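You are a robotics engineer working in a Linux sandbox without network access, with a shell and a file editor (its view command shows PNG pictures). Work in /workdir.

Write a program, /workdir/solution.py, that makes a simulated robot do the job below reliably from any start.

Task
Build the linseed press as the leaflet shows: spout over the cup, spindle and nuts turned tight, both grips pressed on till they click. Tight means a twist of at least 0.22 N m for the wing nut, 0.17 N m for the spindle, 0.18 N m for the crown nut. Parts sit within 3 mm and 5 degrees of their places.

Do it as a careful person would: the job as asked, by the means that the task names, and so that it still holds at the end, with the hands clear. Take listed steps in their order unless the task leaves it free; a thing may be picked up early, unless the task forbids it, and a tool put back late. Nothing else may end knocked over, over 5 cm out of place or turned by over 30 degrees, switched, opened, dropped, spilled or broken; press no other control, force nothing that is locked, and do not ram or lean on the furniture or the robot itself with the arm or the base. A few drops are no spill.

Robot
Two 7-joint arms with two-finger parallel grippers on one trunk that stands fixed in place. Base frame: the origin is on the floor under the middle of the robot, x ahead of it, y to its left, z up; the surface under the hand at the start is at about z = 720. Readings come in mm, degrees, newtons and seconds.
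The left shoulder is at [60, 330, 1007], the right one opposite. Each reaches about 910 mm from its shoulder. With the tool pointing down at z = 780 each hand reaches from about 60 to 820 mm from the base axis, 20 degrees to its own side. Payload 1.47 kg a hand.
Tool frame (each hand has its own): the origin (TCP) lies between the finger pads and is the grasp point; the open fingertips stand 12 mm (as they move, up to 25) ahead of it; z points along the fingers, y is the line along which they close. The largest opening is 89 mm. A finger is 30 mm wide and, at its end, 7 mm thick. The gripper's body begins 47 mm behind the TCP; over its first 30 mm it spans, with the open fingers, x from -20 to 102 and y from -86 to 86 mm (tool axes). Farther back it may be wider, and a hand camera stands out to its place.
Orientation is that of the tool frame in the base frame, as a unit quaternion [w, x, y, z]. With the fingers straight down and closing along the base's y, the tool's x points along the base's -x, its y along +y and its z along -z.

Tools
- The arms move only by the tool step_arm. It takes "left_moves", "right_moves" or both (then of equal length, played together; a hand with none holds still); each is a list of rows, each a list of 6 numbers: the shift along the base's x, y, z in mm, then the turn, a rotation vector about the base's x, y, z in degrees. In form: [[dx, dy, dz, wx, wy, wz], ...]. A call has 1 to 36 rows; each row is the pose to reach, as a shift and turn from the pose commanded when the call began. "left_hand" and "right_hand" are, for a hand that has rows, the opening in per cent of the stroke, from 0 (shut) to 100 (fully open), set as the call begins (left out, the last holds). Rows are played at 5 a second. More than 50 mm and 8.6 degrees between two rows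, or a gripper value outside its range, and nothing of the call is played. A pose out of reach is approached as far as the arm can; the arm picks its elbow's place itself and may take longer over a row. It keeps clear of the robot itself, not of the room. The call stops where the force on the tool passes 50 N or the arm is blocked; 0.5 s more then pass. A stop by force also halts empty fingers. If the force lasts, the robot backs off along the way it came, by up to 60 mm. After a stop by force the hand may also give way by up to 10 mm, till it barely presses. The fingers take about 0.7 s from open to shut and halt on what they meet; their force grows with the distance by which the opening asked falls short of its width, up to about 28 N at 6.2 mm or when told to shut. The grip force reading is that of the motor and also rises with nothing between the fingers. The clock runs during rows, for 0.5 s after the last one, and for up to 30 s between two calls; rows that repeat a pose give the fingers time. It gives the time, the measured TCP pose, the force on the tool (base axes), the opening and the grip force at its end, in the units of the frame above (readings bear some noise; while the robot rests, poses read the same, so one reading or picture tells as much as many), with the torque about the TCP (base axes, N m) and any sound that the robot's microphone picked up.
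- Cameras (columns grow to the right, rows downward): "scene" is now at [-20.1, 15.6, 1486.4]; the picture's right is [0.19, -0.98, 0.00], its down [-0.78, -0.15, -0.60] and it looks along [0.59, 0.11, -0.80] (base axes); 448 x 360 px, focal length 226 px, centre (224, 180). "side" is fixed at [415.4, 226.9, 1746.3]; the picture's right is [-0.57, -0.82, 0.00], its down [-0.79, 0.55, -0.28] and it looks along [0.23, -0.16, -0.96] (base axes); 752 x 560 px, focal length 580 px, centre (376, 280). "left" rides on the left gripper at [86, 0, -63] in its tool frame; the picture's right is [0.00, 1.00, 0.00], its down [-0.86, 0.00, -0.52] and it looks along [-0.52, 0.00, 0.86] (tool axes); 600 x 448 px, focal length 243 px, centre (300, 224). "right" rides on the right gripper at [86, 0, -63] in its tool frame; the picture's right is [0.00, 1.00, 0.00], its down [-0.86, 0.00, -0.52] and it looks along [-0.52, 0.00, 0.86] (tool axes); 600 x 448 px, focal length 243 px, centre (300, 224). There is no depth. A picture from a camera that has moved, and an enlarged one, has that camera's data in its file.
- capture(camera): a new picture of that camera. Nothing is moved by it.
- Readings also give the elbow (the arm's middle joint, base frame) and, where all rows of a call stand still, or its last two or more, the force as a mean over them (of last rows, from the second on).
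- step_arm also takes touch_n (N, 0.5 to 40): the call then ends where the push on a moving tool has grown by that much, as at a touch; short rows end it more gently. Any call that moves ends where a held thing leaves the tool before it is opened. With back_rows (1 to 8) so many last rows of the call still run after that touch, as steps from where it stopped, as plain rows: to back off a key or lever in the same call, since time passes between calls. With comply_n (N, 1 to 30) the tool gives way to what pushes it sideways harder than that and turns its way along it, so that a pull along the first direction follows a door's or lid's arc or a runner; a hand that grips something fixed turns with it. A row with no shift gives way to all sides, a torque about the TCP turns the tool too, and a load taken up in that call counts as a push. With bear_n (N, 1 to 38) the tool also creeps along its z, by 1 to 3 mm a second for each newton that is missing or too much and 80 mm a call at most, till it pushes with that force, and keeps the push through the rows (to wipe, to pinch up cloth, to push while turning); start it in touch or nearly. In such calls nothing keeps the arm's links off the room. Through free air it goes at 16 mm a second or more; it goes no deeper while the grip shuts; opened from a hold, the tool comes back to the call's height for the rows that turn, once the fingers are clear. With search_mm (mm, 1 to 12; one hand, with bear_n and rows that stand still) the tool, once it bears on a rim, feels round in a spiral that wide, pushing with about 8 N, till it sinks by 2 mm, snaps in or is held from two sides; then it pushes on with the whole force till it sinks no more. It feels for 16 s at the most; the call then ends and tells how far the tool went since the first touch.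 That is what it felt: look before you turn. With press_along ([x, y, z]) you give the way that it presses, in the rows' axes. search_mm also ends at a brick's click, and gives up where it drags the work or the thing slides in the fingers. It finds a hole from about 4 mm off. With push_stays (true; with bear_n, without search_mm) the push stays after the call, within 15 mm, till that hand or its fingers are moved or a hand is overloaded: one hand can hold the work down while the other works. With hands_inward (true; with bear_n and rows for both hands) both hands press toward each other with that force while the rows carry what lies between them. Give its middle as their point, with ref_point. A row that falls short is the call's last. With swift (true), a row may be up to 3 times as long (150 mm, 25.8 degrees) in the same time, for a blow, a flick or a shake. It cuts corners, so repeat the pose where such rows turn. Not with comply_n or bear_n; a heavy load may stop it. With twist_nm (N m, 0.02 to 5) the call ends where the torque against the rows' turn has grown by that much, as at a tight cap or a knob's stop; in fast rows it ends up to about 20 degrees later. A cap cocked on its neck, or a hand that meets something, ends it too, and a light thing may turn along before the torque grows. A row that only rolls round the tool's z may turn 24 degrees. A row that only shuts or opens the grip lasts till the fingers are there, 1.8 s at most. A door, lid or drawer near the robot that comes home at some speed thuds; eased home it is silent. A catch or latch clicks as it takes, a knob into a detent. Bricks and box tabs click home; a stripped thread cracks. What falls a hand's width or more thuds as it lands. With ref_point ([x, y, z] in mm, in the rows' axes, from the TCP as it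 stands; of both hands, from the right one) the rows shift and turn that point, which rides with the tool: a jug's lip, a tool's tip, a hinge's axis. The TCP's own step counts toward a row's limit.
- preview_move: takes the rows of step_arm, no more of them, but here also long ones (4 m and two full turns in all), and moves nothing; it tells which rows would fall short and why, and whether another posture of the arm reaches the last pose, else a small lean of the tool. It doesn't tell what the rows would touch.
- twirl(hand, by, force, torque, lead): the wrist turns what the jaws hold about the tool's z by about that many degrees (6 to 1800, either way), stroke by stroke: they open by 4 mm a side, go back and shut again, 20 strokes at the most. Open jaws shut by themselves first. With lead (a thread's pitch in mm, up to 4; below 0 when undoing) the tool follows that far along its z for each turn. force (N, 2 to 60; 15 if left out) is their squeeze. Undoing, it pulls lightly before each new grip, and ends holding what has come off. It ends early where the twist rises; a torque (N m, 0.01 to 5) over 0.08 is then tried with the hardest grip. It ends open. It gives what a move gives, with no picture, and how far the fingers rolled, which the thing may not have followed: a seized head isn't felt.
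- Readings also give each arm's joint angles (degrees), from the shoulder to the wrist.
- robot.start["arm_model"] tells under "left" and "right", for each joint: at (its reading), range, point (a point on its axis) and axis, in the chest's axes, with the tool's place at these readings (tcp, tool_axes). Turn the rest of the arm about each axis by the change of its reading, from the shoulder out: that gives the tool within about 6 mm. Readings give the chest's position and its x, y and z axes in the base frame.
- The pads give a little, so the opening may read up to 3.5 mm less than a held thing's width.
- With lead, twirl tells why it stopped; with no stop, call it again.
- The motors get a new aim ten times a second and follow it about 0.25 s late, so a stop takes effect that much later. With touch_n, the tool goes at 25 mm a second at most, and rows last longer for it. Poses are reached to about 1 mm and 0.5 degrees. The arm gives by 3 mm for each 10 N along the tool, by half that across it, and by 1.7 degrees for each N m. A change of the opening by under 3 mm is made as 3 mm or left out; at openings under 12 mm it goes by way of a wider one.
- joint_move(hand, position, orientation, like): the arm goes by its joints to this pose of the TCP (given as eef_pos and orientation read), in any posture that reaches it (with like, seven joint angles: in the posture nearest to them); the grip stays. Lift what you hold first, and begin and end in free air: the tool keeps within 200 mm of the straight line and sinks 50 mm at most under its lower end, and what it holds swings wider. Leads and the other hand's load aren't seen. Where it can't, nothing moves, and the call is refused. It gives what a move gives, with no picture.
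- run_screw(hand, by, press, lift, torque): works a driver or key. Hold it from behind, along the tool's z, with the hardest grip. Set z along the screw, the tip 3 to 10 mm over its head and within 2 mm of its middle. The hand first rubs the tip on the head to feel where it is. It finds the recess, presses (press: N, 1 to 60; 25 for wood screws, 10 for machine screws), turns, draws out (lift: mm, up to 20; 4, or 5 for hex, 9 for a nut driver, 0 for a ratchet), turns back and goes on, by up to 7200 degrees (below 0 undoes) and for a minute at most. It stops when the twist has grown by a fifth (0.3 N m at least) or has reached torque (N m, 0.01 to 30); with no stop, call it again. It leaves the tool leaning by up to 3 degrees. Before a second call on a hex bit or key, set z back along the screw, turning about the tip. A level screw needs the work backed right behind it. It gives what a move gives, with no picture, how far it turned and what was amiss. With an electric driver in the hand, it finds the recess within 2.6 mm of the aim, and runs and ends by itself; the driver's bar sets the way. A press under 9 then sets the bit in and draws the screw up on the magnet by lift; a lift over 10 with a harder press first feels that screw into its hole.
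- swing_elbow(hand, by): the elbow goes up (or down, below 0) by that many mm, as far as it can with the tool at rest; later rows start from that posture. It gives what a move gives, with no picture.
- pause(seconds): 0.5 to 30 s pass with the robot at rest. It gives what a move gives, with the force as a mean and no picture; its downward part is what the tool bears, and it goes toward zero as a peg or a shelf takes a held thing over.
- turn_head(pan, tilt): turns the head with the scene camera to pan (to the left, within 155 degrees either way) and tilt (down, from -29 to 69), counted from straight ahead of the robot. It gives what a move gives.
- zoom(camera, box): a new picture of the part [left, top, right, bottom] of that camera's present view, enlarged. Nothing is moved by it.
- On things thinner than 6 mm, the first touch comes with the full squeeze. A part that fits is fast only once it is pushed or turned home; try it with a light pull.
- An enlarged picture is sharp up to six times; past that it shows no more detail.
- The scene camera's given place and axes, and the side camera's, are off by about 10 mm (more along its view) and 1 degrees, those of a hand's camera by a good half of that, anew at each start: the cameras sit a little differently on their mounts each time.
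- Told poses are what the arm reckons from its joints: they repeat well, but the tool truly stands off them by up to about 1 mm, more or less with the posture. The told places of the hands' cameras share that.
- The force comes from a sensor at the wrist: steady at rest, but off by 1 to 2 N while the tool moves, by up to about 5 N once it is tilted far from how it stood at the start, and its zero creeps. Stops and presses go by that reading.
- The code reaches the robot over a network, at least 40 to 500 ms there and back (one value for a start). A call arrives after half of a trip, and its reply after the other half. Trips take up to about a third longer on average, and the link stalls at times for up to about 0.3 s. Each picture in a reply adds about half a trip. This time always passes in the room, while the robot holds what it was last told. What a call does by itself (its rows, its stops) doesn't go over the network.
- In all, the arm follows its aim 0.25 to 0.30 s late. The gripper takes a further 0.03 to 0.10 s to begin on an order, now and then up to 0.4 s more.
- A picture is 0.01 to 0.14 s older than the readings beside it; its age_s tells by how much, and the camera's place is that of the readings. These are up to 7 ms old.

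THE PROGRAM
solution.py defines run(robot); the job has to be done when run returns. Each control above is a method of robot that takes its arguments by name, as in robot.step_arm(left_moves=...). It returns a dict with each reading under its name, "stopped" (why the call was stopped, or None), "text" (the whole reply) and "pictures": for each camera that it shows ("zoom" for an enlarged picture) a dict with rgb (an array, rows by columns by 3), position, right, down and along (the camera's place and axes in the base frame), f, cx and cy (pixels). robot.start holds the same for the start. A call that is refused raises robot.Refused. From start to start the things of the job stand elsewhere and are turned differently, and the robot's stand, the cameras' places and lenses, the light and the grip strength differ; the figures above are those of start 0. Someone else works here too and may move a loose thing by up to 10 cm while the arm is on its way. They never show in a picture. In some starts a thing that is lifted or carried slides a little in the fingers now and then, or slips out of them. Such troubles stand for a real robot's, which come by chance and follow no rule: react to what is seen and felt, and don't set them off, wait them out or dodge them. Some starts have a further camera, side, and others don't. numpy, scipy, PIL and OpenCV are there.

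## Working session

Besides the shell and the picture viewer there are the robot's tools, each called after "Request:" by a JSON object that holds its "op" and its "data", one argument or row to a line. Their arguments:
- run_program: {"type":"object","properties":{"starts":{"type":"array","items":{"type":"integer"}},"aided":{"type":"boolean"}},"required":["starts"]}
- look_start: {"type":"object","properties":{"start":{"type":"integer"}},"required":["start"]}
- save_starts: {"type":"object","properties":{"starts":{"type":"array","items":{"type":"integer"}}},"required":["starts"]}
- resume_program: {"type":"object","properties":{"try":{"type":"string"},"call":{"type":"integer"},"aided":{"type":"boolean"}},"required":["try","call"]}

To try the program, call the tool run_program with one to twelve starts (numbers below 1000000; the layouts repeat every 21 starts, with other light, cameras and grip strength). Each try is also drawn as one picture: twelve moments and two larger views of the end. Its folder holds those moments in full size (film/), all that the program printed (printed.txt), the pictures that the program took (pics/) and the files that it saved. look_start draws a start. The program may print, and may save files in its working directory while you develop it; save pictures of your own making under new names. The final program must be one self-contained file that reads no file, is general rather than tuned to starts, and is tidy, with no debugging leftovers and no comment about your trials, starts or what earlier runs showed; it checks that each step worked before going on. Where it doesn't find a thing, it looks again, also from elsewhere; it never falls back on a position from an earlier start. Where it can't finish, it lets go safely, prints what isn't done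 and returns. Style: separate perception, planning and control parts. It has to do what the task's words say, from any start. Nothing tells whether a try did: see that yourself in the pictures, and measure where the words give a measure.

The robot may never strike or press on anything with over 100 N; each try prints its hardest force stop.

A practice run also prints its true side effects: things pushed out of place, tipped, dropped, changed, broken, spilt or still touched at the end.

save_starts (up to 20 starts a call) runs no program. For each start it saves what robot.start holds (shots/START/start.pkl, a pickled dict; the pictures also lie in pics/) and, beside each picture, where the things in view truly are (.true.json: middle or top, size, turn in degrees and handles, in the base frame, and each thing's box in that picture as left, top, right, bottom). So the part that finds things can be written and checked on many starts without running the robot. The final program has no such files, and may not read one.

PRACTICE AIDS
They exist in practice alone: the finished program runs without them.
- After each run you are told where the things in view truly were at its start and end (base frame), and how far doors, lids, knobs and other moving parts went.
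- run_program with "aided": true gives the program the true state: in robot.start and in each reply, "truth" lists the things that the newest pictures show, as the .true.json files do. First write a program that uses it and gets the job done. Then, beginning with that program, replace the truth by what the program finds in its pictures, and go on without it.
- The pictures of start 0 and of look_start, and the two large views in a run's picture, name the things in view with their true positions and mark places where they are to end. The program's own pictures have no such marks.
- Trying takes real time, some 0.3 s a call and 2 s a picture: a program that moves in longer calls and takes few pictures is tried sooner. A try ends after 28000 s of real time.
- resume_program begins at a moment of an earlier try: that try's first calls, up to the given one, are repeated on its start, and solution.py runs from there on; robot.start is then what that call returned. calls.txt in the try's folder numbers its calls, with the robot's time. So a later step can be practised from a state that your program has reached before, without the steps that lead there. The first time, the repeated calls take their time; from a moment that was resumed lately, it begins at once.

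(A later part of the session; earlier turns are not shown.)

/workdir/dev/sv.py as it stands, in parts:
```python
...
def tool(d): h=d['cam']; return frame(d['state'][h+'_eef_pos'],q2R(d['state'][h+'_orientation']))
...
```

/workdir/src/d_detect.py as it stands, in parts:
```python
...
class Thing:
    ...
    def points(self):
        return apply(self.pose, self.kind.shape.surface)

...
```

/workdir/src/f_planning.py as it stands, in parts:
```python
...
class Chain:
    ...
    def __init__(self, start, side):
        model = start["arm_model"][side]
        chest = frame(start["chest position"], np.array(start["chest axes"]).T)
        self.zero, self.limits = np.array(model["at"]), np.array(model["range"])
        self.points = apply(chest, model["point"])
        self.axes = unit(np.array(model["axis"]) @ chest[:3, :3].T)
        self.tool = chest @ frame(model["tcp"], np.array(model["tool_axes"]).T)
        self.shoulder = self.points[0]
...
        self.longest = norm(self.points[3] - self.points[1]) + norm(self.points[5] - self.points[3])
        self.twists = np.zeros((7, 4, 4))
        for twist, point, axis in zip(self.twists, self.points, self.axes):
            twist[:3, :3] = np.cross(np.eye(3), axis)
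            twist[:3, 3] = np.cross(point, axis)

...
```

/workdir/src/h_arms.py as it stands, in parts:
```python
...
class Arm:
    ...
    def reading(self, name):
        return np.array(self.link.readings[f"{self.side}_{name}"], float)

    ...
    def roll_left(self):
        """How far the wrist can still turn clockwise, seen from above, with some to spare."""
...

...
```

```bash
cd /workdir && ./lg 024_start5 636 | grep -v "_hand'" | grep -v " J \| s . [0-9]*x\[[-0-9. ]*\] ->.*\] w [0-9.]* $" | cut -c1-210 | sed "s/{'twist_nm': 0.2} //"
```

```text
[638] 1183.2 s r 10x[0. 0. -0. -0.17 -0.35 -136.4] {'twist_nm': 0.2 'bear_n': 3} -> [593.1 41.6 963.2] F [-3.9 -4.6 2.5] w 26.4 
[639] 1185.6 s r 20x[0. 0. -1.11 -2.31 -0.59 -266.39] -> [592.6 42.3 962.9] F [-3.3 -3.8 1.6] M [0.1 0.18 -0.02] w 26.4 right hand out of reach approached as far as the arm can: row 6 (row 6: 
[640] 1186.7 s r 23x[0. 0. -1.31 -2.73 -0.7 -315.59] -> [592.6 42.3 962.8] F [-3.0 -4.2 1.5] M [0.05 0.19 0.01] w 26.4 right hand out of reach approached as far as the arm can: row 1 (row 1: j
[641] 1187.7 s r 23x[0. 0. -1.31 -2.74 -0.7 -315.69] -> [592.6 42.3 962.8] F [-3.1 -4.1 1.8] w 26.4 right hand out of reach approached as far as the arm can: row 1 (row 1: joint 7 at its end (
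[642] 1188.7 s r 23x[0. 0. -1.31 -2.74 -0.7 -315.69] -> [592.7 42.3 962.8] F [-3.1 -4.0 1.7] w 26.4 right hand out of reach approached as far as the arm can: row 1 (row 1: joint 7 at its end (
[643] 1189.7 s r 23x[0. 0. -1.31 -2.74 -0.7 -315.69] -> [592.7 42.3 962.8] F [-3.2 -4.2 1.7] w 26.4 right hand out of reach approached as far as the arm can: row 1 (row 1: joint 7 at its end (
[644] 1190.8 s r 23x[0. 0. -1.31 -2.74 -0.7 -315.69] -> [592.7 42.3 962.8] F [-2.9 -4.0 1.8] M [0.08 0.14 -0.01] w 26.4 right hand out of reach approached as far as the arm can: row 1 (row 1: 
[645] 1191.8 s r 23x[0. 0. -1.31 -2.74 -0.7 -315.69] -> [592.7 42.3 962.8] F [-3.1 -4.0 1.7] w 26.4 right hand out of reach approached as far as the arm can: row 1 (row 1: joint 7 at its end (
[646] 1192.8 s r 23x[0. 0. -1.31 -2.74 -0.7 -315.69] -> [592.7 42.3 962.8] F [-3.0 -3.9 1.8] w 26.4 right hand out of reach approached as far as the arm can: row 1 (row 1: joint 7 at its end (
[647] 1193.8 s r 23x[0. 0. -1.31 -2.74 -0.7 -315.69] -> [592.7 42.3 962.8] F [-3.0 -4.0 1.7] M [0.08 0.13 -0.01] w 26.4 right hand out of reach approached as far as the arm can: row 1 (row 1: 
[648] 1194.8 s r 23x[0. 0. -1.31 -2.74 -0.7 -315.69] -> [592.7 42.3 962.8] F [-3.1 -3.8 1.6] w 26.4 right hand out of reach approached as far as the arm can: row 1 (row 1: joint 7 at its end (
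[649] 1195.8 s r 23x[0. 0. -1.31 -2.74 -0.7 -315.69] -> [592.7 42.3 962.8] F [-3.0 -4.0 1.7] w 26.4 right hand out of reach approached as far as the arm can: row 1 (row 1: joint 7 at its end (
[650] 1196.9 s r 23x[0. 0. -1.31 -2.74 -0.7 -315.69] -> [592.7 42.3 962.8] F [-3.0 -4.1 1.8] M [0.1 0.12 -0.01] w 26.4 right hand out of reach approached as far as the arm can: row 1 (row 1: j
[651] 1197.9 s r 23x[0. 0. -1.31 -2.74 -0.7 -315.69] -> [592.7 42.3 962.8] F [-3.0 -3.9 1.8] w 26.4 right hand out of reach approached as far as the arm can: row 1 (row 1: joint 7 at its end (
[652] 1198.9 s r 23x[0. 0. -1.31 -2.74 -0.7 -315.69] -> [592.7 42.3 962.8] F [-3.1 -4.0 1.8] w 26.4 right hand out of reach approached as far as the arm can: row 1 (row 1: joint 7 at its end (
[653] 1200.0 s r 23x[0. 0. -1.31 -2.74 -0.7 -315.69] -> [592.7 42.3 962.8] F [-2.7 -4.0 1.7] M [0.1 0.14 -0.02] w 26.4 right hand out of reach approached as far as the arm can: row 1 (row 1: j
[654] 1201.0 s r 23x[0. 0. -1.31 -2.74 -0.7 -315.69] -> [592.7 42.3 962.8] F [-2.9 -4.0 1.7] M [0.09 0.12 -0.03] w 26.4 right hand out of reach approached as far as the arm can: row 1 (row 1: 
[655] 1202.1 s r 23x[0. 0. -1.31 -2.74 -0.7 -315.69] -> [592.7 42.3 962.8] F [-2.8 -4.0 1.7] M [0.09 0.13 -0.02] w 26.4 right hand out of reach approached as far as the arm can: row 1 (row 1: 
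[656] 1203.1 s r 23x[0. 0. -1.31 -2.74 -0.7 -315.69] -> [592.7 42.3 962.8] F [-2.9 -4.1 1.6] M [0.1 0.11 -0.02] w 26.4 right hand out of reach approached as far as the arm can: row 1 (row 1: j
[657] 1204.2 s r 23x[0. 0. -1.31 -2.74 -0.7 -315.69] -> [592.7 42.3 962.8] F [-3.0 -3.9 1.8] w 26.4 right hand out of reach approached as far as the arm can: row 1 (row 1: joint 7 at its end (
[658] 1205.2 s r 23x[0. 0. -1.31 -2.74 -0.7 -315.69] -> [592.7 42.3 962.8] F [-2.8 -3.8 1.7] w 26.4 right hand out of reach approached as far as the arm can: row 1 (row 1: joint 7 at its end (
[659] 1206.2 s r 23x[0. 0. -1.31 -2.74 -0.7 -315.69] -> [592.7 42.3 962.8] F [-2.8 -4.0 1.8] M [0.09 0.12 -0.03] w 26.4 right hand out of reach approached as far as the arm can: row 1 (row 1: 
[660] 1207.2 s r 23x[0. 0. -1.31 -2.74 -0.7 -315.69] -> [592.7 42.3 962.8] F [-2.9 -4.0 1.7] M [0.09 0.12 -0.02] w 26.4 right hand out of reach approached as far as the arm can: row 1 (row 1: 
[661] 1208.5 s r 23x[0. 0. -1.31 -2.74 -0.7 -315.69] -> [592.7 42.3 962.8] F [-2.9 -3.9 1.7] w 26.4 right hand out of reach approached as far as the arm can: row 1 (row 1: joint 7 at its end (
[662] 1209.5 s r 23x[0. 0. -1.31 -2.74 -0.7 -315.69] -> [592.7 42.3 962.8] F [-2.6 -3.9 1.7] M [0.08 0.14 -0.02] w 26.4 right hand out of reach approached as far as the arm can: row 1 (row 1: 
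[663] 1210.5 s r 23x[0. 0. -1.31 -2.74 -0.7 -315.69] -> [592.7 42.3 962.8] F [-2.8 -4.0 1.9] M [0.1 0.13 -0.03] w 26.4 right hand out of reach approached as far as the arm can: row 1 (row 1: j
[664] 1211.5 s r 23x[0. 0. -1.31 -2.74 -0.7 -315.69] -> [592.7 42.3 962.9] F [-2.8 -4.0 1.7] w 26.4 right hand out of reach approached as far as the arm can: row 1 (row 1: joint 7 at its end (
[665] 1212.5 s r 23x[0. 0. -1.31 -2.74 -0.7 -315.69] -> [592.8 42.3 962.9] F [-2.7 -3.9 1.5] M [0.1 0.11 -0.02] w 26.4 right hand out of reach approached as far as the arm can: row 1 (row 1: j
[666] 1213.5 s r 23x[0. 0. -1.31 -2.74 -0.7 -315.69] -> [592.8 42.3 962.9] F [-2.8 -3.8 1.7] w 26.4 right hand out of reach approached as far as the arm can: row 1 (row 1: joint 7 at its end (
[667] 1214.5 s r 23x[0. 0. -1.31 -2.74 -0.7 -315.69] -> [592.8 42.3 962.9] F [-2.6 -3.8 1.6] w 26.4 right hand out of reach approached as far as the arm can: row 1 (row 1: joint 7 at its end (
[668] 1215.5 s r 23x[0. 0. -1.31 -2.74 -0.7 -315.69] -> [592.8 42.3 962.9] F [-2.7 -3.9 1.5] M [0.1 0.12 -0.02] w 26.4 right hand out of reach approached as far as the arm can: row 1 (row 1: j
[669] 1216.6 s r 23x[0. 0. -1.31 -2.74 -0.7 -315.69] -> [592.8 42.3 962.9] F [-2.7 -4.0 1.6] w 26.4 right hand out of reach approached as far as the arm can: row 1 (row 1: joint 7 at its end (
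[670] 1217.6 s r 23x[0. 0. -1.31 -2.74 -0.7 -315.69] -> [592.8 42.3 962.9] F [-2.6 -3.7 1.8] w 26.4 right hand out of reach approached as far as the arm can: row 1 (row 1: joint 7 at its end (
[671] 1218.7 s r 23x[0. 0. -1.31 -2.74 -0.7 -315.69] -> [592.8 42.3 962.9] F [-2.6 -3.9 1.6] M [0.09 0.13 -0.02] w 26.4 right hand out of reach approached as far as the arm can: row 1 (row 1: 
[672] 1219.8 s r 23x[0. 0. -1.31 -2.74 -0.7 -315.69] -> [592.8 42.3 962.9] F [-2.6 -3.9 1.5] M [0.1 0.13 -0.02] w 26.4 right hand out of reach approached as far as the arm can: row 1 (row 1: j
[673] 1220.8 s r 23x[0. 0. -1.31 -2.74 -0.7 -315.69] -> [592.8 42.3 962.9] F [-2.5 -3.6 1.5] w 26.4 right hand out of reach approached as far as the arm can: row 1 (row 1: joint 7 at its end (
[674] 1221.8 s r 23x[0. 0. -1.31 -2.74 -0.7 -315.69] -> [592.8 42.3 962.9] F [-2.5 -3.7 1.5] M [0.08 0.13 -0.02] w 26.4 right hand out of reach approached as far as the arm can: row 1 (row 1: 
[675] 1222.8 s r 23x[0. 0. -1.31 -2.74 -0.7 -315.69] -> [592.8 42.3 962.9] F [-2.3 -3.6 1.4] M [0.05 0.15 -0.02] w 26.4 right hand out of reach approached as far as the arm can: row 1 (row 1: 
[676] 1223.8 s r 23x[0. 0. -1.31 -2.74 -0.7 -315.69] -> [592.8 42.3 962.9] F [-2.6 -3.8 1.5] w 26.4 right hand out of reach approached as far as the arm can: row 1 (row 1: joint 7 at its end (
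[677] 1224.9 s r 23x[0. 0. -1.31 -2.74 -0.7 -315.69] -> [592.8 42.3 962.9] F [-2.4 -3.7 1.4] M [0.08 0.14 -0.02] w 26.4 right hand out of reach approached as far as the arm can: row 1 (row 1: 
[678] 1225.9 s r 23x[0. 0. -1.31 -2.74 -0.7 -315.69] -> [592.8 42.3 962.9] F [-2.5 -3.7 1.5] w 26.4 right hand out of reach approached as far as the arm can: row 1 (row 1: joint 7 at its end (
[679] 1227.0 s r 23x[0. 0. -1.31 -2.74 -0.7 -315.69] -> [592.8 42.3 962.9] F [-2.4 -3.8 1.5] M [0.08 0.13 -0.02] w 26.4 right hand out of reach approached as far as the arm can: row 1 (row 1: 
[680] 1228.0 s r 23x[0. 0. -1.31 -2.74 -0.7 -315.69] -> [592.8 42.3 962.9] F [-2.4 -3.8 1.5] M [0.08 0.13 -0.02] w 26.4 right hand out of reach approached as far as the arm can: row 1 (row 1: 
[681] 1229.1 s r 23x[0. 0. -1.31 -2.74 -0.7 -315.69] -> [592.8 42.3 962.9] F [-2.3 -3.8 1.5] M [0.08 0.14 -0.02] w 26.4 right hand out of reach approached as far as the arm can: row 1 (row 1: 
[682] 1230.1 s r 23x[0. 0. -1.31 -2.74 -0.7 -315.69] -> [592.8 42.3 962.9] F [-2.4 -3.7 1.6] M [0.09 0.14 -0.02] w 26.4 right hand out of reach approached as far as the arm can: row 1 (row 1: 
[683] 1231.1 s r 23x[0. 0. -1.31 -2.74 -0.7 -315.69] -> [592.8 42.3 962.9] F [-2.6 -3.9 1.4] w 26.4 right hand out of reach approached as far as the arm can: row 1 (row 1: joint 7 at its end (
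[684] 1232.2 s r 23x[0. 0. -1.31 -2.74 -0.7 -315.69] -> [592.8 42.3 962.9] F [-2.3 -3.8 1.6] M [0.1 0.13 -0.02] w 26.4 right hand out of reach approached as far as the arm can: row 1 (row 1: j
[685] 1233.2 s r 23x[0. 0. -1.31 -2.74 -0.7 -315.69] -> [592.8 42.3 962.9] F [-2.3 -3.8 1.6] M [0.1 0.12 -0.01] w 26.4 right hand out of reach approached as far as the arm can: row 1 (row 1: j
[686] 1234.2 s r 23x[0. 0. -1.31 -2.74 -0.7 -315.69] -> [592.8 42.3 962.9] F [-2.2 -3.7 1.4] M [0.09 0.15 -0.02] w 26.4 right hand out of reach approached as far as the arm can: row 1 (row 1: 
[687] 1235.2 s r 23x[0. 0. -1.31 -2.74 -0.7 -315.69] -> [592.8 42.3 962.9] F [-2.2 -3.7 1.5] M [0.08 0.15 -0.02] w 26.4 right hand out of reach approached as far as the arm can: row 1 (row 1: 
[688] 1236.3 s r 23x[0. 0. -1.31 -2.74 -0.7 -315.69] -> [592.8 42.4 962.9] F [-2.4 -3.7 1.5] w 26.4 right hand out of reach approached as far as the arm can: row 1 (row 1: joint 7 at its end (
[689] 1237.3 s r 23x[0. 0. -1.31 -2.74 -0.7 -315.69] -> [592.9 42.4 962.9] F [-2.4 -3.8 1.4] w 26.4 right hand out of reach approached as far as the arm can: row 1 (row 1: joint 7 at its end (
[690] 1238.3 s r 23x[0. 0. -1.31 -2.74 -0.7 -315.69] -> [592.9 42.4 962.9] F [-2.3 -3.7 1.5] w 26.4 right hand out of reach approached as far as the arm can: row 1 (row 1: joint 7 at its end (
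[691] 1239.4 s r 23x[0. 0. -1.31 -2.74 -0.7 -315.69] -> [592.9 42.4 962.9] F [-2.4 -3.6 1.5] w 26.4 right hand out of reach approached as far as the arm can: row 1 (row 1: joint 7 at its end (
[692] 1240.4 s r 23x[0. 0. -1.31 -2.74 -0.7 -315.69] -> [592.9 42.4 962.9] F [-2.4 -3.9 1.5] M [0.12 0.1 -0.02] w 26.4 right hand out of reach approached as far as the arm can: row 1 (row 1: j
[693] 1241.4 s r 23x[0. 0. -1.31 -2.74 -0.7 -315.69] -> [592.9 42.4 962.9] F [-2.2 -3.7 1.5] M [0.09 0.12 -0.02] w 26.4 right hand out of reach approached as far as the arm can: row 1 (row 1: 
[694] 1242.4 s r 23x[0. 0. -1.31 -2.74 -0.7 -315.69] -> [592.9 42.4 962.9] F [-2.2 -3.7 1.6] M [0.09 0.13 -0.01] w 26.4 right hand out of reach approached as far as the arm can: row 1 (row 1: 
[695] 1243.5 s r 23x[0. 0. -1.31 -2.74 -0.7 -315.69] -> [592.9 42.4 962.9] F [-2.2 -3.8 1.5] M [0.12 0.11 -0.02] w 26.4 right hand out of reach approached as far as the arm can: row 1 (row 1: 
[696] 1244.5 s r 23x[0. 0. -1.31 -2.74 -0.7 -315.69] -> [592.9 42.4 962.9] F [-2.2 -3.7 1.5] M [0.1 0.12 -0.01] w 26.4 right hand out of reach approached as far as the arm can: row 1 (row 1: j
[697] 1245.6 s r 23x[0. 0. -1.31 -2.74 -0.7 -315.69] -> [592.9 42.4 962.9] F [-2.4 -3.7 1.4] w 26.4 right hand out of reach approached as far as the arm can: row 1 (row 1: joint 7 at its end (
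[698] 1246.6 s r 23x[0. 0. -1.31 -2.74 -0.7 -315.69] -> [592.9 42.4 962.9] F [-2.2 -3.8 1.7] M [0.11 0.11 -0.01] w 26.4 right hand out of reach approached as far as the arm can: row 1 (row 1: 
[699] 1247.6 s r 23x[0. 0. -1.31 -2.74 -0.7 -315.69] -> [592.9 42.4 962.9] F [-2.2 -3.8 1.5] M [0.12 0.11 -0.02] w 26.4 right hand out of reach approached as far as the arm can: row 1 (row 1: 
[700] 1248.7 s r 23x[0. 0. -1.31 -2.74 -0.7 -315.69] -> [592.9 42.4 962.9] F [-2.2 -3.8 1.8] M [0.12 0.12 -0.02] w 26.4 right hand out of reach approached as far as the arm can: row 1 (row 1: 
[701] 1249.7 s r 23x[0. 0. -1.31 -2.74 -0.7 -315.69] -> [592.9 42.4 962.9] F [-2.3 -3.8 1.4] w 26.4 right hand out of reach approached as far as the arm can: row 1 (row 1: joint 7 at its end (
[702] 1250.7 s r 23x[0. 0. -1.31 -2.74 -0.7 -315.69] -> [592.9 42.4 962.9] F [-2.1 -3.6 1.6] M [0.09 0.12 -0.02] w 26.4 right hand out of reach approached as far as the arm can: row 1 (row 1: 
[703] 1251.8 s r 23x[0. 0. -1.31 -2.74 -0.7 -315.69] -> [592.9 42.4 962.9] F [-2.0 -3.6 1.6] M [0.09 0.12 -0.02] w 26.4 right hand out of reach approached as far as the arm can: row 1 (row 1: 
[704] 1252.8 s r 23x[0. 0. -1.31 -2.74 -0.7 -315.69] -> [592.9 42.4 962.9] F [-2.2 -3.7 1.4] w 26.4 right hand out of reach approached as far as the arm can: row 1 (row 1: joint 7 at its end (
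[705] 1253.8 s r 23x[0. 0. -1.31 -2.74 -0.7 -315.69] -> [592.9 42.4 962.9] F [-2.2 -3.6 1.6] w 26.4 right hand out of reach approached as far as the arm can: row 1 (row 1: joint 7 at its end (
[706] 1255.0 s r 23x[0. 0. -1.31 -2.74 -0.7 -315.69] -> [592.9 42.4 962.9] F [-2.1 -3.7 1.5] M [0.1 0.12 -0.01] w 26.4 right hand out of reach approached as far as the arm can: row 1 (row 1: j
[707] 1256.0 s r 23x[0. 0. -1.31 -2.74 -0.7 -315.69] -> [592.9 42.4 962.9] F [-2.1 -3.8 1.7] M [0.11 0.11 -0.02] w 26.4 right hand out of reach approached as far as the arm can: row 1 (row 1: 
[708] 1257.1 s r 23x[0. 0. -1.31 -2.74 -0.7 -315.69] -> [592.9 42.4 962.9] F [-2.1 -3.6 1.5] w 26.4 right hand out of reach approached as far as the arm can: row 1 (row 1: joint 7 at its end (
[709] 1258.1 s r 23x[0. 0. -1.31 -2.74 -0.7 -315.69] -> [592.9 42.4 962.9] F [-2.1 -3.7 1.5] w 26.4 right hand out of reach approached as far as the arm can: row 1 (row 1: joint 7 at its end (
[710] 1259.2 s r 23x[0. 0. -1.31 -2.74 -0.7 -315.69] -> [592.9 42.4 962.9] F [-2.1 -3.8 1.6] M [0.13 0.1 -0.01] w 26.4 right hand out of reach approached as far as the arm can: row 1 (row 1: j
[711] 1260.2 s r 23x[0. 0. -1.31 -2.74 -0.7 -315.69] -> [592.9 42.4 962.9] F [-2.1 -3.8 1.6] M [0.12 0.1 -0.01] w 26.4 right hand out of reach approached as far as the arm can: row 1 (row 1: j
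[712] 1261.2 s r 23x[0. 0. -1.31 -2.74 -0.7 -315.69] -> [592.9 42.4 962.9] F [-2.1 -3.6 1.7] w 26.4 right hand out of reach approached as far as the arm can: row 1 (row 1: joint 7 at its end (
[713] 1262.3 s r 23x[0. 0. -1.31 -2.74 -0.7 -315.69] -> [592.9 42.4 962.9] F [-2.1 -3.7 1.8] w 26.4 right hand out of reach approached as far as the arm can: row 1 (row 1: joint 7 at its end (
[714] 1263.3 s r 23x[0. 0. -1.31 -2.74 -0.7 -315.69] -> [592.9 42.4 962.9] F [-2.0 -3.6 1.6] w 26.4 right hand out of reach approached as far as the arm can: row 1 (row 1: joint 7 at its end (
[715] 1264.3 s r 23x[0. 0. -1.31 -2.74 -0.7 -315.69] -> [593.0 42.4 962.9] F [-2.2 -3.6 1.4] w 26.4 right hand out of reach approached as far as the arm can: row 1 (row 1: joint 7 at its end (
[716] 1265.3 s r 23x[0. 0. -1.31 -2.74 -0.7 -315.69] -> [593.0 42.4 962.9] F [-2.1 -3.6 1.5] w 26.4 right hand out of reach approached as far as the arm can: row 1 (row 1: joint 7 at its end (
< truncated lines 80-83 >
...-1.31 -2.74 -0.7 -315.69] -> [593.0 42.4 962.9] F [-2.1 -3.5 1.6] w 26.4 right hand out of reach approached as far as the arm can: row 1 (row 1: joint 7 at its end (
[721] 1270.5 s r 23x[0. 0. -1.31 -2.74 -0.7 -315.69] -> [593.0 42.4 962.9] F [-2.0 -3.7 1.5] w 26.4 right hand out of reach approached as far as the arm can: row 1 (row 1: joint 7 at its end (
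[722] 1271.6 s r 23x[0. 0. -1.31 -2.74 -0.7 -315.69] -> [593.0 42.4 962.9] F [-2.0 -3.6 1.6] w 26.4 right hand out of reach approached as far as the arm can: row 1 (row 1: joint 7 at its end (
[723] 1272.7 s r 23x[0. 0. -1.31 -2.74 -0.7 -315.69] -> [593.0 42.4 962.9] F [-2.0 -3.7 1.5] w 26.4 right hand out of reach approached as far as the arm can: row 1 (row 1: joint 7 at its end (
[724] 1273.7 s r 23x[0. 0. -1.31 -2.74 -0.7 -315.69] -> [593.0 42.4 962.9] F [-1.9 -3.5 1.5] w 26.4 right hand out of reach approached as far as the arm can: row 1 (row 1: joint 7 at its end (
[725] 1274.7 s r 23x[0. 0. -1.31 -2.74 -0.7 -315.69] -> [593.0 42.4 962.9] F [-2.0 -3.6 1.5] w 26.4 right hand out of reach approached as far as the arm can: row 1 (row 1: joint 7 at its end (
[726] 1275.7 s r 23x[0. 0. -1.31 -2.74 -0.7 -315.69] -> [593.0 42.4 962.9] F [-2.0 -3.4 1.4] w 26.4 right hand out of reach approached as far as the arm can: row 1 (row 1: joint 7 at its end (
[727] 1276.8 s r 23x[0. 0. -1.31 -2.74 -0.7 -315.69] -> [593.0 42.4 962.9] F [-1.9 -3.5 1.5] w 26.4 right hand out of reach approached as far as the arm can: row 1 (row 1: joint 7 at its end (
[728] 1277.8 s r 23x[0. 0. -1.31 -2.74 -0.7 -315.69] -> [593.0 42.4 962.9] F [-1.9 -3.4 1.3] w 26.4 right hand out of reach approached as far as the arm can: row 1 (row 1: joint 7 at its end (
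[729] 1278.8 s r 23x[0. 0. -1.31 -2.74 -0.7 -315.69] -> [593.0 42.4 962.9] F [-1.8 -3.6 1.3] M [0.13 0.1 -0.01] w 26.4 right hand out of reach approached as far as the arm can: row 1 (row 1: j
[730] 1279.9 s r 23x[0. 0. -1.31 -2.74 -0.7 -315.69] -> [593.0 42.4 962.9] F [-1.9 -3.6 1.5] w 26.4 right hand out of reach approached as far as the arm can: row 1 (row 1: joint 7 at its end (
[731] 1280.9 s r 23x[0. 0. -1.31 -2.74 -0.7 -315.69] -> [593.0 42.4 962.9] F [-1.8 -3.4 1.3] w 26.4 right hand out of reach approached as far as the arm can: row 1 (row 1: joint 7 at its end (
[732] 1281.9 s r 23x[0. 0. -1.31 -2.74 -0.7 -315.69] -> [593.0 42.4 962.9] F [-2.0 -3.4 1.3] w 26.4 right hand out of reach approached as far as the arm can: row 1 (row 1: joint 7 at its end (
[733] 1282.9 s r 23x[0. 0. -1.31 -2.74 -0.7 -315.69] -> [593.0 42.4 962.9] F [-2.0 -3.5 1.4] w 26.4 right hand out of reach approached as far as the arm can: row 1 (row 1: joint 7 at its end (
[734] 1283.9 s r 23x[0. 0. -1.31 -2.74 -0.7 -315.69] -> [593.0 42.4 962.9] F [-1.7 -3.4 1.5] w 26.4 right hand out of reach approached as far as the arm can: row 1 (row 1: joint 7 at its end (
[735] 1285.0 s r 23x[0. 0. -1.31 -2.74 -0.7 -315.69] -> [593.0 42.4 962.9] F [-1.9 -3.5 1.3] w 26.4 right hand out of reach approached as far as the arm can: row 1 (row 1: joint 7 at its end (
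[736] 1286.0 s r 23x[0. 0. -1.31 -2.74 -0.7 -315.69] -> [593.0 42.4 962.9] F [-2.0 -3.6 1.6] w 26.4 right hand out of reach approached as far as the arm can: row 1 (row 1: joint 7 at its end (
[737] 1287.0 s r 23x[0. 0. -1.31 -2.74 -0.7 -315.69] -> [593.0 42.4 962.9] F [-1.8 -3.5 1.4] w 26.4 right hand out of reach approached as far as the arm can: row 1 (row 1: joint 7 at its end (
[738] 1288.0 s r 23x[0. 0. -1.31 -2.74 -0.7 -315.69] -> [593.0 42.4 962.9] F [-1.8 -3.5 1.3] w 26.4 right hand out of reach approached as far as the arm can: row 1 (row 1: joint 7 at its end (
[739] 1289.0 s r 23x[0. 0. -1.31 -2.74 -0.7 -315.69] -> [593.0 42.4 962.9] F [-1.8 -3.2 1.5] w 26.4 right hand out of reach approached as far as the arm can: row 1 (row 1: joint 7 at its end (
[740] 1290.0 s r 23x[0. 0. -1.31 -2.74 -0.7 -315.69] -> [593.0 42.4 962.9] F [-1.6 -3.5 1.5] w 26.4 right hand out of reach approached as far as the arm can: row 1 (row 1: joint 7 at its end (
[741] 1291.1 s r 23x[0. 0. -1.31 -2.74 -0.7 -315.69] -> [593.0 42.4 962.9] F [-1.7 -3.5 1.4] w 26.4 right hand out of reach approached as far as the arm can: row 1 (row 1: joint 7 at its end (
[742] 1292.2 s r 23x[0. 0. -1.31 -2.74 -0.7 -315.69] -> [593.1 42.4 962.9] F [-1.7 -3.5 1.6] w 26.4 right hand out of reach approached as far as the arm can: row 1 (row 1: joint 7 at its end (
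[743] 1293.2 s r 23x[0. 0. -1.31 -2.74 -0.7 -315.69] -> [593.1 42.4 962.9] F [-1.6 -3.4 1.5] w 26.4 right hand out of reach approached as far as the arm can: row 1 (row 1: joint 7 at its end (
[744] 1294.2 s r 23x[0. 0. -1.31 -2.74 -0.7 -315.69] -> [593.1 42.4 962.9] F [-1.7 -3.5 1.3] M [0.12 0.09 -0.01] w 26.4 right hand out of reach approached as far as the arm can: row 1 (row 1: 
[745] 1295.3 s r 23x[0. 0. -1.31 -2.74 -0.7 -315.69] -> [593.1 42.4 962.9] F [-1.6 -3.4 1.4] w 26.4 right hand out of reach approached as far as the arm can: row 1 (row 1: joint 7 at its end (
[746] 1296.3 s r 23x[0. 0. -1.31 -2.74 -0.7 -315.69] -> [593.1 42.4 962.9] F [-1.7 -3.4 1.3] w 26.4 right hand out of reach approached as far as the arm can: row 1 (row 1: joint 7 at its end (
[747] 1297.3 s r 23x[0. 0. -1.31 -2.74 -0.7 -315.69] -> [593.1 42.4 962.9] F [-1.6 -3.4 1.4] w 26.4 right hand out of reach approached as far as the arm can: row 1 (row 1: joint 7 at its end (
[748] 1298.3 s r 23x[0. 0. -1.31 -2.74 -0.7 -315.69] -> [593.1 42.4 962.9] F [-1.6 -3.5 1.4] w 26.4 right hand out of reach approached as far as the arm can: row 1 (row 1: joint 7 at its end (
[749] 1299.3 s r 23x[0. 0. -1.31 -2.74 -0.7 -315.69] -> [593.1 42.4 962.9] F [-1.6 -3.4 1.4] w 26.4 right hand out of reach approached as far as the arm can: row 1 (row 1: joint 7 at its end (
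[750] 1300.3 s r 23x[0. 0. -1.31 -2.74 -0.7 -315.69] -> [593.1 42.4 962.9] F [-1.6 -3.3 1.4] w 26.4 right hand out of reach approached as far as the arm can: row 1 (row 1: joint 7 at its end (
[751] 1301.3 s r 23x[0. 0. -1.31 -2.74 -0.7 -315.69] -> [593.1 42.4 962.9] F [-1.6 -3.2 1.4] w 26.4 right hand out of reach approached as far as the arm can: row 1 (row 1: joint 7 at its end (
[752] 1302.4 s r 23x[0. 0. -1.31 -2.74 -0.7 -315.69] -> [593.1 42.4 962.9] F [-1.5 -3.3 1.5] w 26.4 right hand out of reach approached as far as the arm can: row 1 (row 1: joint 7 at its end (
[753] 1303.4 s r 23x[0. 0. -1.31 -2.74 -0.7 -315.69] -> [593.1 42.4 962.9] F [-1.5 -3.4 1.5] w 26.4 right hand out of reach approached as far as the arm can: row 1 (row 1: joint 7 at its end (
[754] 1304.5 s r 23x[0. 0. -1.31 -2.74 -0.7 -315.69] -> [593.1 42.4 962.9] F [-1.4 -3.3 1.6] M [0.11 0.11 -0.01] w 26.4 right hand out of reach approached as far as the arm can: row 1 (row 1: 
[755] 1305.5 s r 23x[0. 0. -1.31 -2.74 -0.7 -315.69] -> [593.1 42.4 962.9] F [-1.5 -3.4 1.4] w 26.4 right hand out of reach approached as far as the arm can: row 1 (row 1: joint 7 at its end (
[756] 1306.5 s r 23x[0. 0. -1.31 -2.74 -0.7 -315.69] -> [593.1 42.4 962.9] F [-1.5 -3.2 1.5] w 26.4 right hand out of reach approached as far as the arm can: row 1 (row 1: joint 7 at its end (
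[757] 1307.5 s r 23x[0. 0. -1.31 -2.74 -0.7 -315.69] -> [593.1 42.5 962.9] F [-1.6 -3.4 1.4] w 26.4 right hand out of reach approached as far as the arm can: row 1 (row 1: joint 7 at its end (
[758] 1308.6 s r 23x[0. 0. -1.31 -2.74 -0.7 -315.69] -> [593.1 42.5 962.9] F [-1.5 -3.3 1.4] w 26.4 right hand out of reach approached as far as the arm can: row 1 (row 1: joint 7 at its end (
[759] 1309.6 s r 23x[0. 0. -1.31 -2.74 -0.7 -315.69] -> [593.1 42.5 962.9] F [-1.6 -3.3 1.3] w 26.4 right hand out of reach approached as far as the arm can: row 1 (row 1: joint 7 at its end (
[760] 1310.6 s r 23x[0. 0. -1.31 -2.74 -0.7 -315.69] -> [593.1 42.5 962.9] F [-1.6 -3.4 1.4] w 26.4 right hand out of reach approached as far as the arm can: row 1 (row 1: joint 7 at its end (
[761] 1311.7 s r 23x[0. 0. -1.31 -2.74 -0.7 -315.69] -> [593.1 42.5 962.9] F [-1.6 -3.4 1.2] w 26.4 right hand out of reach approached as far as the arm can: row 1 (row 1: joint 7 at its end (
[762] 1312.7 s r 23x[0. 0. -1.31 -2.74 -0.7 -315.69] -> [593.1 42.5 962.9] F [-1.5 -3.1 1.2] w 26.4 right hand out of reach approached as far as the arm can: row 1 (row 1: joint 7 at its end (
[763] 1313.7 s r 23x[0. 0. -1.31 -2.74 -0.7 -315.69] -> [593.1 42.5 962.9] F [-1.4 -3.2 1.5] w 26.4 right hand out of reach approached as far as the arm can: row 1 (row 1: joint 7 at its end (
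[764] 1314.7 s r 23x[0. 0. -1.31 -2.74 -0.7 -315.69] -> [593.1 42.5 962.9] F [-1.6 -3.4 1.3] w 26.4 right hand out of reach approached as far as the arm can: row 1 (row 1: joint 7 at its end (
[765] 1315.8 s r 23x[0. 0. -1.31 -2.74 -0.7 -315.69] -> [593.1 42.5 963.0] F [-1.4 -3.3 1.2] w 26.4 right hand out of reach approached as far as the arm can: row 1 (row 1: joint 7 at its end (
[766] 1316.8 s r 23x[0. 0. -1.31 -2.74 -0.7 -315.69] -> [593.1 42.5 963.0] F [-1.4 -3.2 1.3] w 26.4 right hand out of reach approached as far as the arm can: row 1 (row 1: joint 7 at its end (
[767] 1317.8 s r 23x[0. 0. -1.31 -2.74 -0.7 -315.69] -> [593.1 42.5 963.0] F [-1.4 -3.2 1.4] w 26.4 right hand out of reach approached as far as the arm can: row 1 (row 1: joint 7 at its end (
[768] 1318.8 s r 23x[0. 0. -1.31 -2.74 -0.7 -315.69] -> [593.1 42.5 963.0] F [-1.4 -3.2 1.3] w 26.4 right hand out of reach approached as far as the arm can: row 1 (row 1: joint 7 at its end (
[769] 1319.9 s r 23x[0. 0. -1.31 -2.74 -0.7 -315.69] -> [593.1 42.5 963.0] F [-1.5 -3.1 1.2] w 26.4 right hand out of reach approached as far as the arm can: row 1 (row 1: joint 7 at its end (
[770] 1321.0 s r 23x[0. 0. -1.31 -2.74 -0.7 -315.69] -> [593.2 42.5 962.9] F [-1.2 -3.1 1.3] w 26.4 right hand out of reach approached as far as the arm can: row 1 (row 1: joint 7 at its end (
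[771] 1322.0 s r 23x[0. 0. -1.31 -2.74 -0.7 -315.69] -> [593.2 42.5 962.9] F [-1.4 -3.2 1.3] w 26.4 right hand out of reach approached as far as the arm can: row 1 (row 1: joint 7 at its end (
[772] 1323.0 s r 23x[0. 0. -1.31 -2.74 -0.7 -315.69] -> [593.2 42.5 962.9] F [-1.4 -3.3 1.5] w 26.4 right hand out of reach approached as far as the arm can: row 1 (row 1: joint 7 at its end (
[773] 1324.0 s r 23x[0. 0. -1.31 -2.74 -0.7 -315.69] -> [593.2 42.5 962.9] F [-1.3 -3.3 1.3] w 26.4 right hand out of reach approached as far as the arm can: row 1 (row 1: joint 7 at its end (
[774] 1325.0 s r 23x[0. 0. -1.31 -2.74 -0.7 -315.69] -> [593.2 42.5 962.9] F [-1.4 -3.1 1.4] w 26.4 right hand out of reach approached as far as the arm can: row 1 (row 1: joint 7 at its end (
[775] 1326.0 s r 23x[0. 0. -1.31 -2.74 -0.7 -315.69] -> [593.2 42.5 962.9] F [-1.4 -3.1 1.2] w 26.4 right hand out of reach approached as far as the arm can: row 1 (row 1: joint 7 at its end (
[776] 1327.0 s r 23x[0. 0. -1.31 -2.74 -0.7 -315.69] -> [593.2 42.5 962.9] F [-1.3 -3.2 1.2] w 26.4 right hand out of reach approached as far as the arm can: row 1 (row 1: joint 7 at its end (
[777] 1328.0 s r 23x[0. 0. -1.31 -2.74 -0.7 -315.69] -> [593.2 42.5 962.9] F [-1.3 -3.1 1.4] w 26.4 right hand out of reach approached as far as the arm can: row 1 (row 1: joint 7 at its end (
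[778] 1329.1 s r 23x[0. 0. -1.31 -2.74 -0.7 -315.69] -> [593.2 42.5 962.9] F [-1.3 -3.3 1.3] w 26.4 right hand out of reach approached as far as the arm can: row 1 (row 1: joint 7 at its end (
[779] 1330.1 s r 23x[0. 0. -1.31 -2.74 -0.7 -315.69] -> [593.2 42.5 962.9] F [-1.5 -3.1 1.1] w 26.4 right hand out of reach approached as far as the arm can: row 1 (row 1: joint 7 at its end (
[780] 1331.2 s r 23x[0. 0. -1.31 -2.74 -0.7 -315.69] -> [593.2 42.5 962.9] F [-1.3 -3.2 1.4] w 26.4 right hand out of reach approached as far as the arm can: row 1 (row 1: joint 7 at its end (
[781] 1332.2 s r 23x[0. 0. -1.31 -2.74 -0.7 -315.69] -> [593.2 42.5 962.9] F [-1.2 -3.2 1.3] w 26.4 right hand out of reach approached as far as the arm can: row 1 (row 1: joint 7 at its end (
[782] 1333.3 s r 23x[0. 0. -1.31 -2.74 -0.7 -315.69] -> [593.2 42.5 962.9] F [-1.5 -3.2 1.3] w 26.4 right hand out of reach approached as far as the arm can: row 1 (row 1: joint 7 at its end (
[783] 1334.3 s r 23x[0. 0. -1.31 -2.74 -0.7 -315.69] -> [593.2 42.5 962.9] F [-1.2 -3.2 1.3] w 26.4 right hand out of reach approached as far as the arm can: row 1 (row 1: joint 7 at its end (
[784] 1335.3 s r 23x[0. 0. -1.31 -2.74 -0.7 -315.69] -> [593.2 42.5 962.9] F [-1.2 -3.1 1.3] w 26.4 right hand out of reach approached as far as the arm can: row 1 (row 1: joint 7 at its end (
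[785] 1336.4 s r 23x[0. 0. -1.31 -2.74 -0.7 -315.69] -> [593.2 42.5 962.9] F [-1.1 -3.2 1.3] w 26.4 right hand out of reach approached as far as the arm can: row 1 (row 1: joint 7 at its end (
[786] 1337.4 s r 23x[0. 0. -1.31 -2.74 -0.7 -315.69] -> [593.2 42.5 962.9] F [-1.3 -3.3 1.3] w 26.4 right hand out of reach approached as far as the arm can: row 1 (row 1: joint 7 at its end (
[787] 1338.5 s r 23x[0. 0. -1.31 -2.74 -0.7 -315.69] -> [593.2 42.5 962.9] F [-1.2 -3.3 1.2] w 26.4 right hand out of reach approached as far as the arm can: row 1 (row 1: joint 7 at its end (
[788] 1339.5 s r 23x[0. 0. -1.31 -2.74 -0.7 -315.69] -> [593.2 42.5 962.9] F [-1.2 -3.2 1.3] w 26.4 right hand out of reach approached as far as the arm can: row 1 (row 1: joint 7 at its end (
[789] 1340.5 s r 23x[0. 0. -1.31 -2.74 -0.7 -315.69] -> [593.2 42.5 962.9] F [-1.2 -3.1 1.4] w 26.4 right hand out of reach approached as far as the arm can: row 1 (row 1: joint 7 at its end (
[790] 1341.5 s r 23x[0. 0. -1.31 -2.74 -0.7 -315.69] -> [593.2 42.5 962.9] F [-1.2 -3.2 1.4] w 26.4 right hand out of reach approached as far as the arm can: row 1 (row 1: joint 7 at its end (
[791] 1342.6 s r 23x[0. 0. -1.31 -2.74 -0.7 -315.69] -> [593.2 42.5 962.9] F [-1.2 -3.2 1.3] w 26.4 right hand out of reach approached as far as the arm can: row 1 (row 1: joint 7 at its end (
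[792] 1343.6 s r 23x[0. 0. -1.31 -2.74 -0.7 -315.69] -> [593.2 42.5 962.9] F [-1.2 -3.2 1.0] w 26.4 right hand out of reach approached as far as the arm can: row 1 (row 1: joint 7 at its end (
[793] 1344.7 s r 23x[0. 0. -1.31 -2.74 -0.7 -315.69] -> [593.2 42.5 962.9] F [-1.2 -3.2 1.4] w 26.4 right hand out of reach approached as far as the arm can: row 1 (row 1: joint 7 at its end (
[793] TROUBLE the thread does not come tight
[793] Traceback (most recent call last):
 File "solution.py" line 2012 in run
 if CFG.get('script'): exec(open('/workdir/dev/' + CFG['script']).read() dict(globals() job=job hands=job.hands scene=job.scene robot=spy))
 ~~~~^^^^^^^^^^^^^^^^^^^^^^^^^^^^^^^^^^^^^^^^^^^^^^^^^^^^^^^^^^^^^^^^^^^^^^^^^^^^^^^^^^^^^^^^^^^^^^^^^^^^^^^^^^^^^^^^^^^^^
 File "<string>" line 8 in <module>
 File "solution.py" line 1852 in screw
 raise Trouble("the thread does not come tight")
<run_path>.Trouble: the thread does not come tight
```

```bash
cd /workdir && python3 - <<'EOF'
p='src/h_arms.py'; s=open(p).read()
s=s.replace('return float(self.reading("joint angles")[6]) + 140','return 140 - self.chain.roll_sense * float(self.reading("joint angles")[6])')
open(p,'w').write(s)
p='src/f_planning.py'; s=open(p).read()
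s=s.replace('''        self.shoulder = self.points[0]
''','''        self.shoulder = self.points[0]
        self.roll_sense = float(np.sign(self.axes[6] @ self.tool[:3, 2]))
''')
open(p,'w').write(s)
EOF
cat > lg <<'EOF'
#!/bin/bash
# usage: lg RUNDIR [from call] [to call] [grep -E filter]; N= lines, W= width
awk -v a=${2:-0} -v b=${3:-99999} '{n=$1; gsub(/[\[\]]/,"",n); if ($1 ~ /^\[[0-9]+\]/) {on=(n+0>=a && n+0<=b)}; if (on) print}' /workdir/runs/$1/log.txt | sed -E "s/\[ +/[/g; s/ +\]/]/g; s/  +/ /g; s/, / /g; s/step_arm/s/; s/joint_move/J/; s/ -?0\. -?0\. -?0\.\]/]/; s/ q *$//; s/ q \| *$//; s/'//g; s/STOP in row [0-9]+ \([a-z]+ hand\):/STOP/; s/; the commanded pose now lies on the row.s line as far along as the tool got//; s/(left|right)_hand/hand/" | grep -v '^ *~~\|^ *\^^' | grep -E "${4:-.}" | cut -c1-${W:-190} | head -${N:-60}
EOF
./mk '{"resume":"023_start5/ck_636.pkl","script":"w2.py"}'
```

```text
(no output)
```

Request:
{"op": "resume_program", "data": {
  "try": "023_start5",
  "call": 636,
  "aided": true
}}

```text
start 5: the program ran to its end; ended at 1478 s after 172 calls; force stops 0; side effects: none; picture: runs/025_start5/film.png
truly, at the start (base frame, mm): press base middle [569.0, 43.0, 811.0], turned -91.0 degrees; catch cup middle [450.0, 272.0, 736.0], turned -147.0 degrees; drip pan middle [741.0, 189.0, 729.0], turned 174.0 degrees; drain plate middle [700.0, 390.0, 726.0], turned -176.0 degrees; cage ring middle [326.0, 230.0, 731.0], turned 92.0 degrees; cage ring middle [614.0, 244.0, 731.0], turned 67.0 degrees; cage ring middle [665.0, 467.0, 731.0], turned 167.0 degrees; linseed puck middle [517.0, 191.0, 732.0], turned 81.0 degrees; press piston middle [379.0, -215.0, 738.0], turned 125.0 degrees; crosshead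 middle [594.0, -212.0, 732.0], turned -50.0 degrees; pillar middle [710.0, -129.0, 794.0], turned -82.0 degrees; thick washer middle [648.0, -107.0, 723.0], turned 63.0 degrees; pillar middle [727.0, -247.0, 794.0], turned -82.0 degrees; thick washer middle [447.0, -99.0, 723.0], turned 20.0 degrees; turning bar middle [451.0, 26.0, 734.0], turned 90.0 degrees; wing nut middle [459.0, -199.0, 730.0], turned 141.0 degrees
truly, at the end (base frame, mm): press base middle [569.0, 43.0, 811.0], turned -91.0 degrees; catch cup middle [515.0, 44.0, 751.0], turned -149.0 degrees; drip pan middle [582.0, 42.0, 781.0], turned -91.0 degrees; cage ring middle [594.0, 44.0, 787.0], turned 49.0 degrees; cage ring middle [594.0, 44.0, 823.0], turned 36.0 degrees; cage ring middle [594.0, 44.0, 805.0], turned 89.0 degrees; press piston middle [594.0, 44.0, 830.0], turned 155.0 degrees; crosshead middle [593.0, 42.0, 872.0], turned 89.0 degrees; pillar middle [595.0, 110.0, 797.0], turned -48.0 degrees; thick washer middle [591.0, -26.0, 881.0], turned 74.0 degrees; pillar middle [591.0, -26.0, 797.0], turned -46.0 degrees; turning bar middle [593.0, 43.0, 930.0], turned 158.0 degrees; wing nut middle [592.0, -25.0, 894.0], turned -59.0 degrees; crown nut middle [593.0, 42.0, 937.0], turned -101.0 degrees; wooden grip middle [336.0, 146.0, 731.0], turned -132.0 degrees; wooden grip middle [466.0, -105.0, 731.0], turned 120.0 degrees
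 "solution.py", line 1892, in fetch
    raise Trouble(f"the {step.kind.name} could not be fetched")
<run_path>.Trouble: the grip could not be fetched

built 19 calls 808 cpu 4
```

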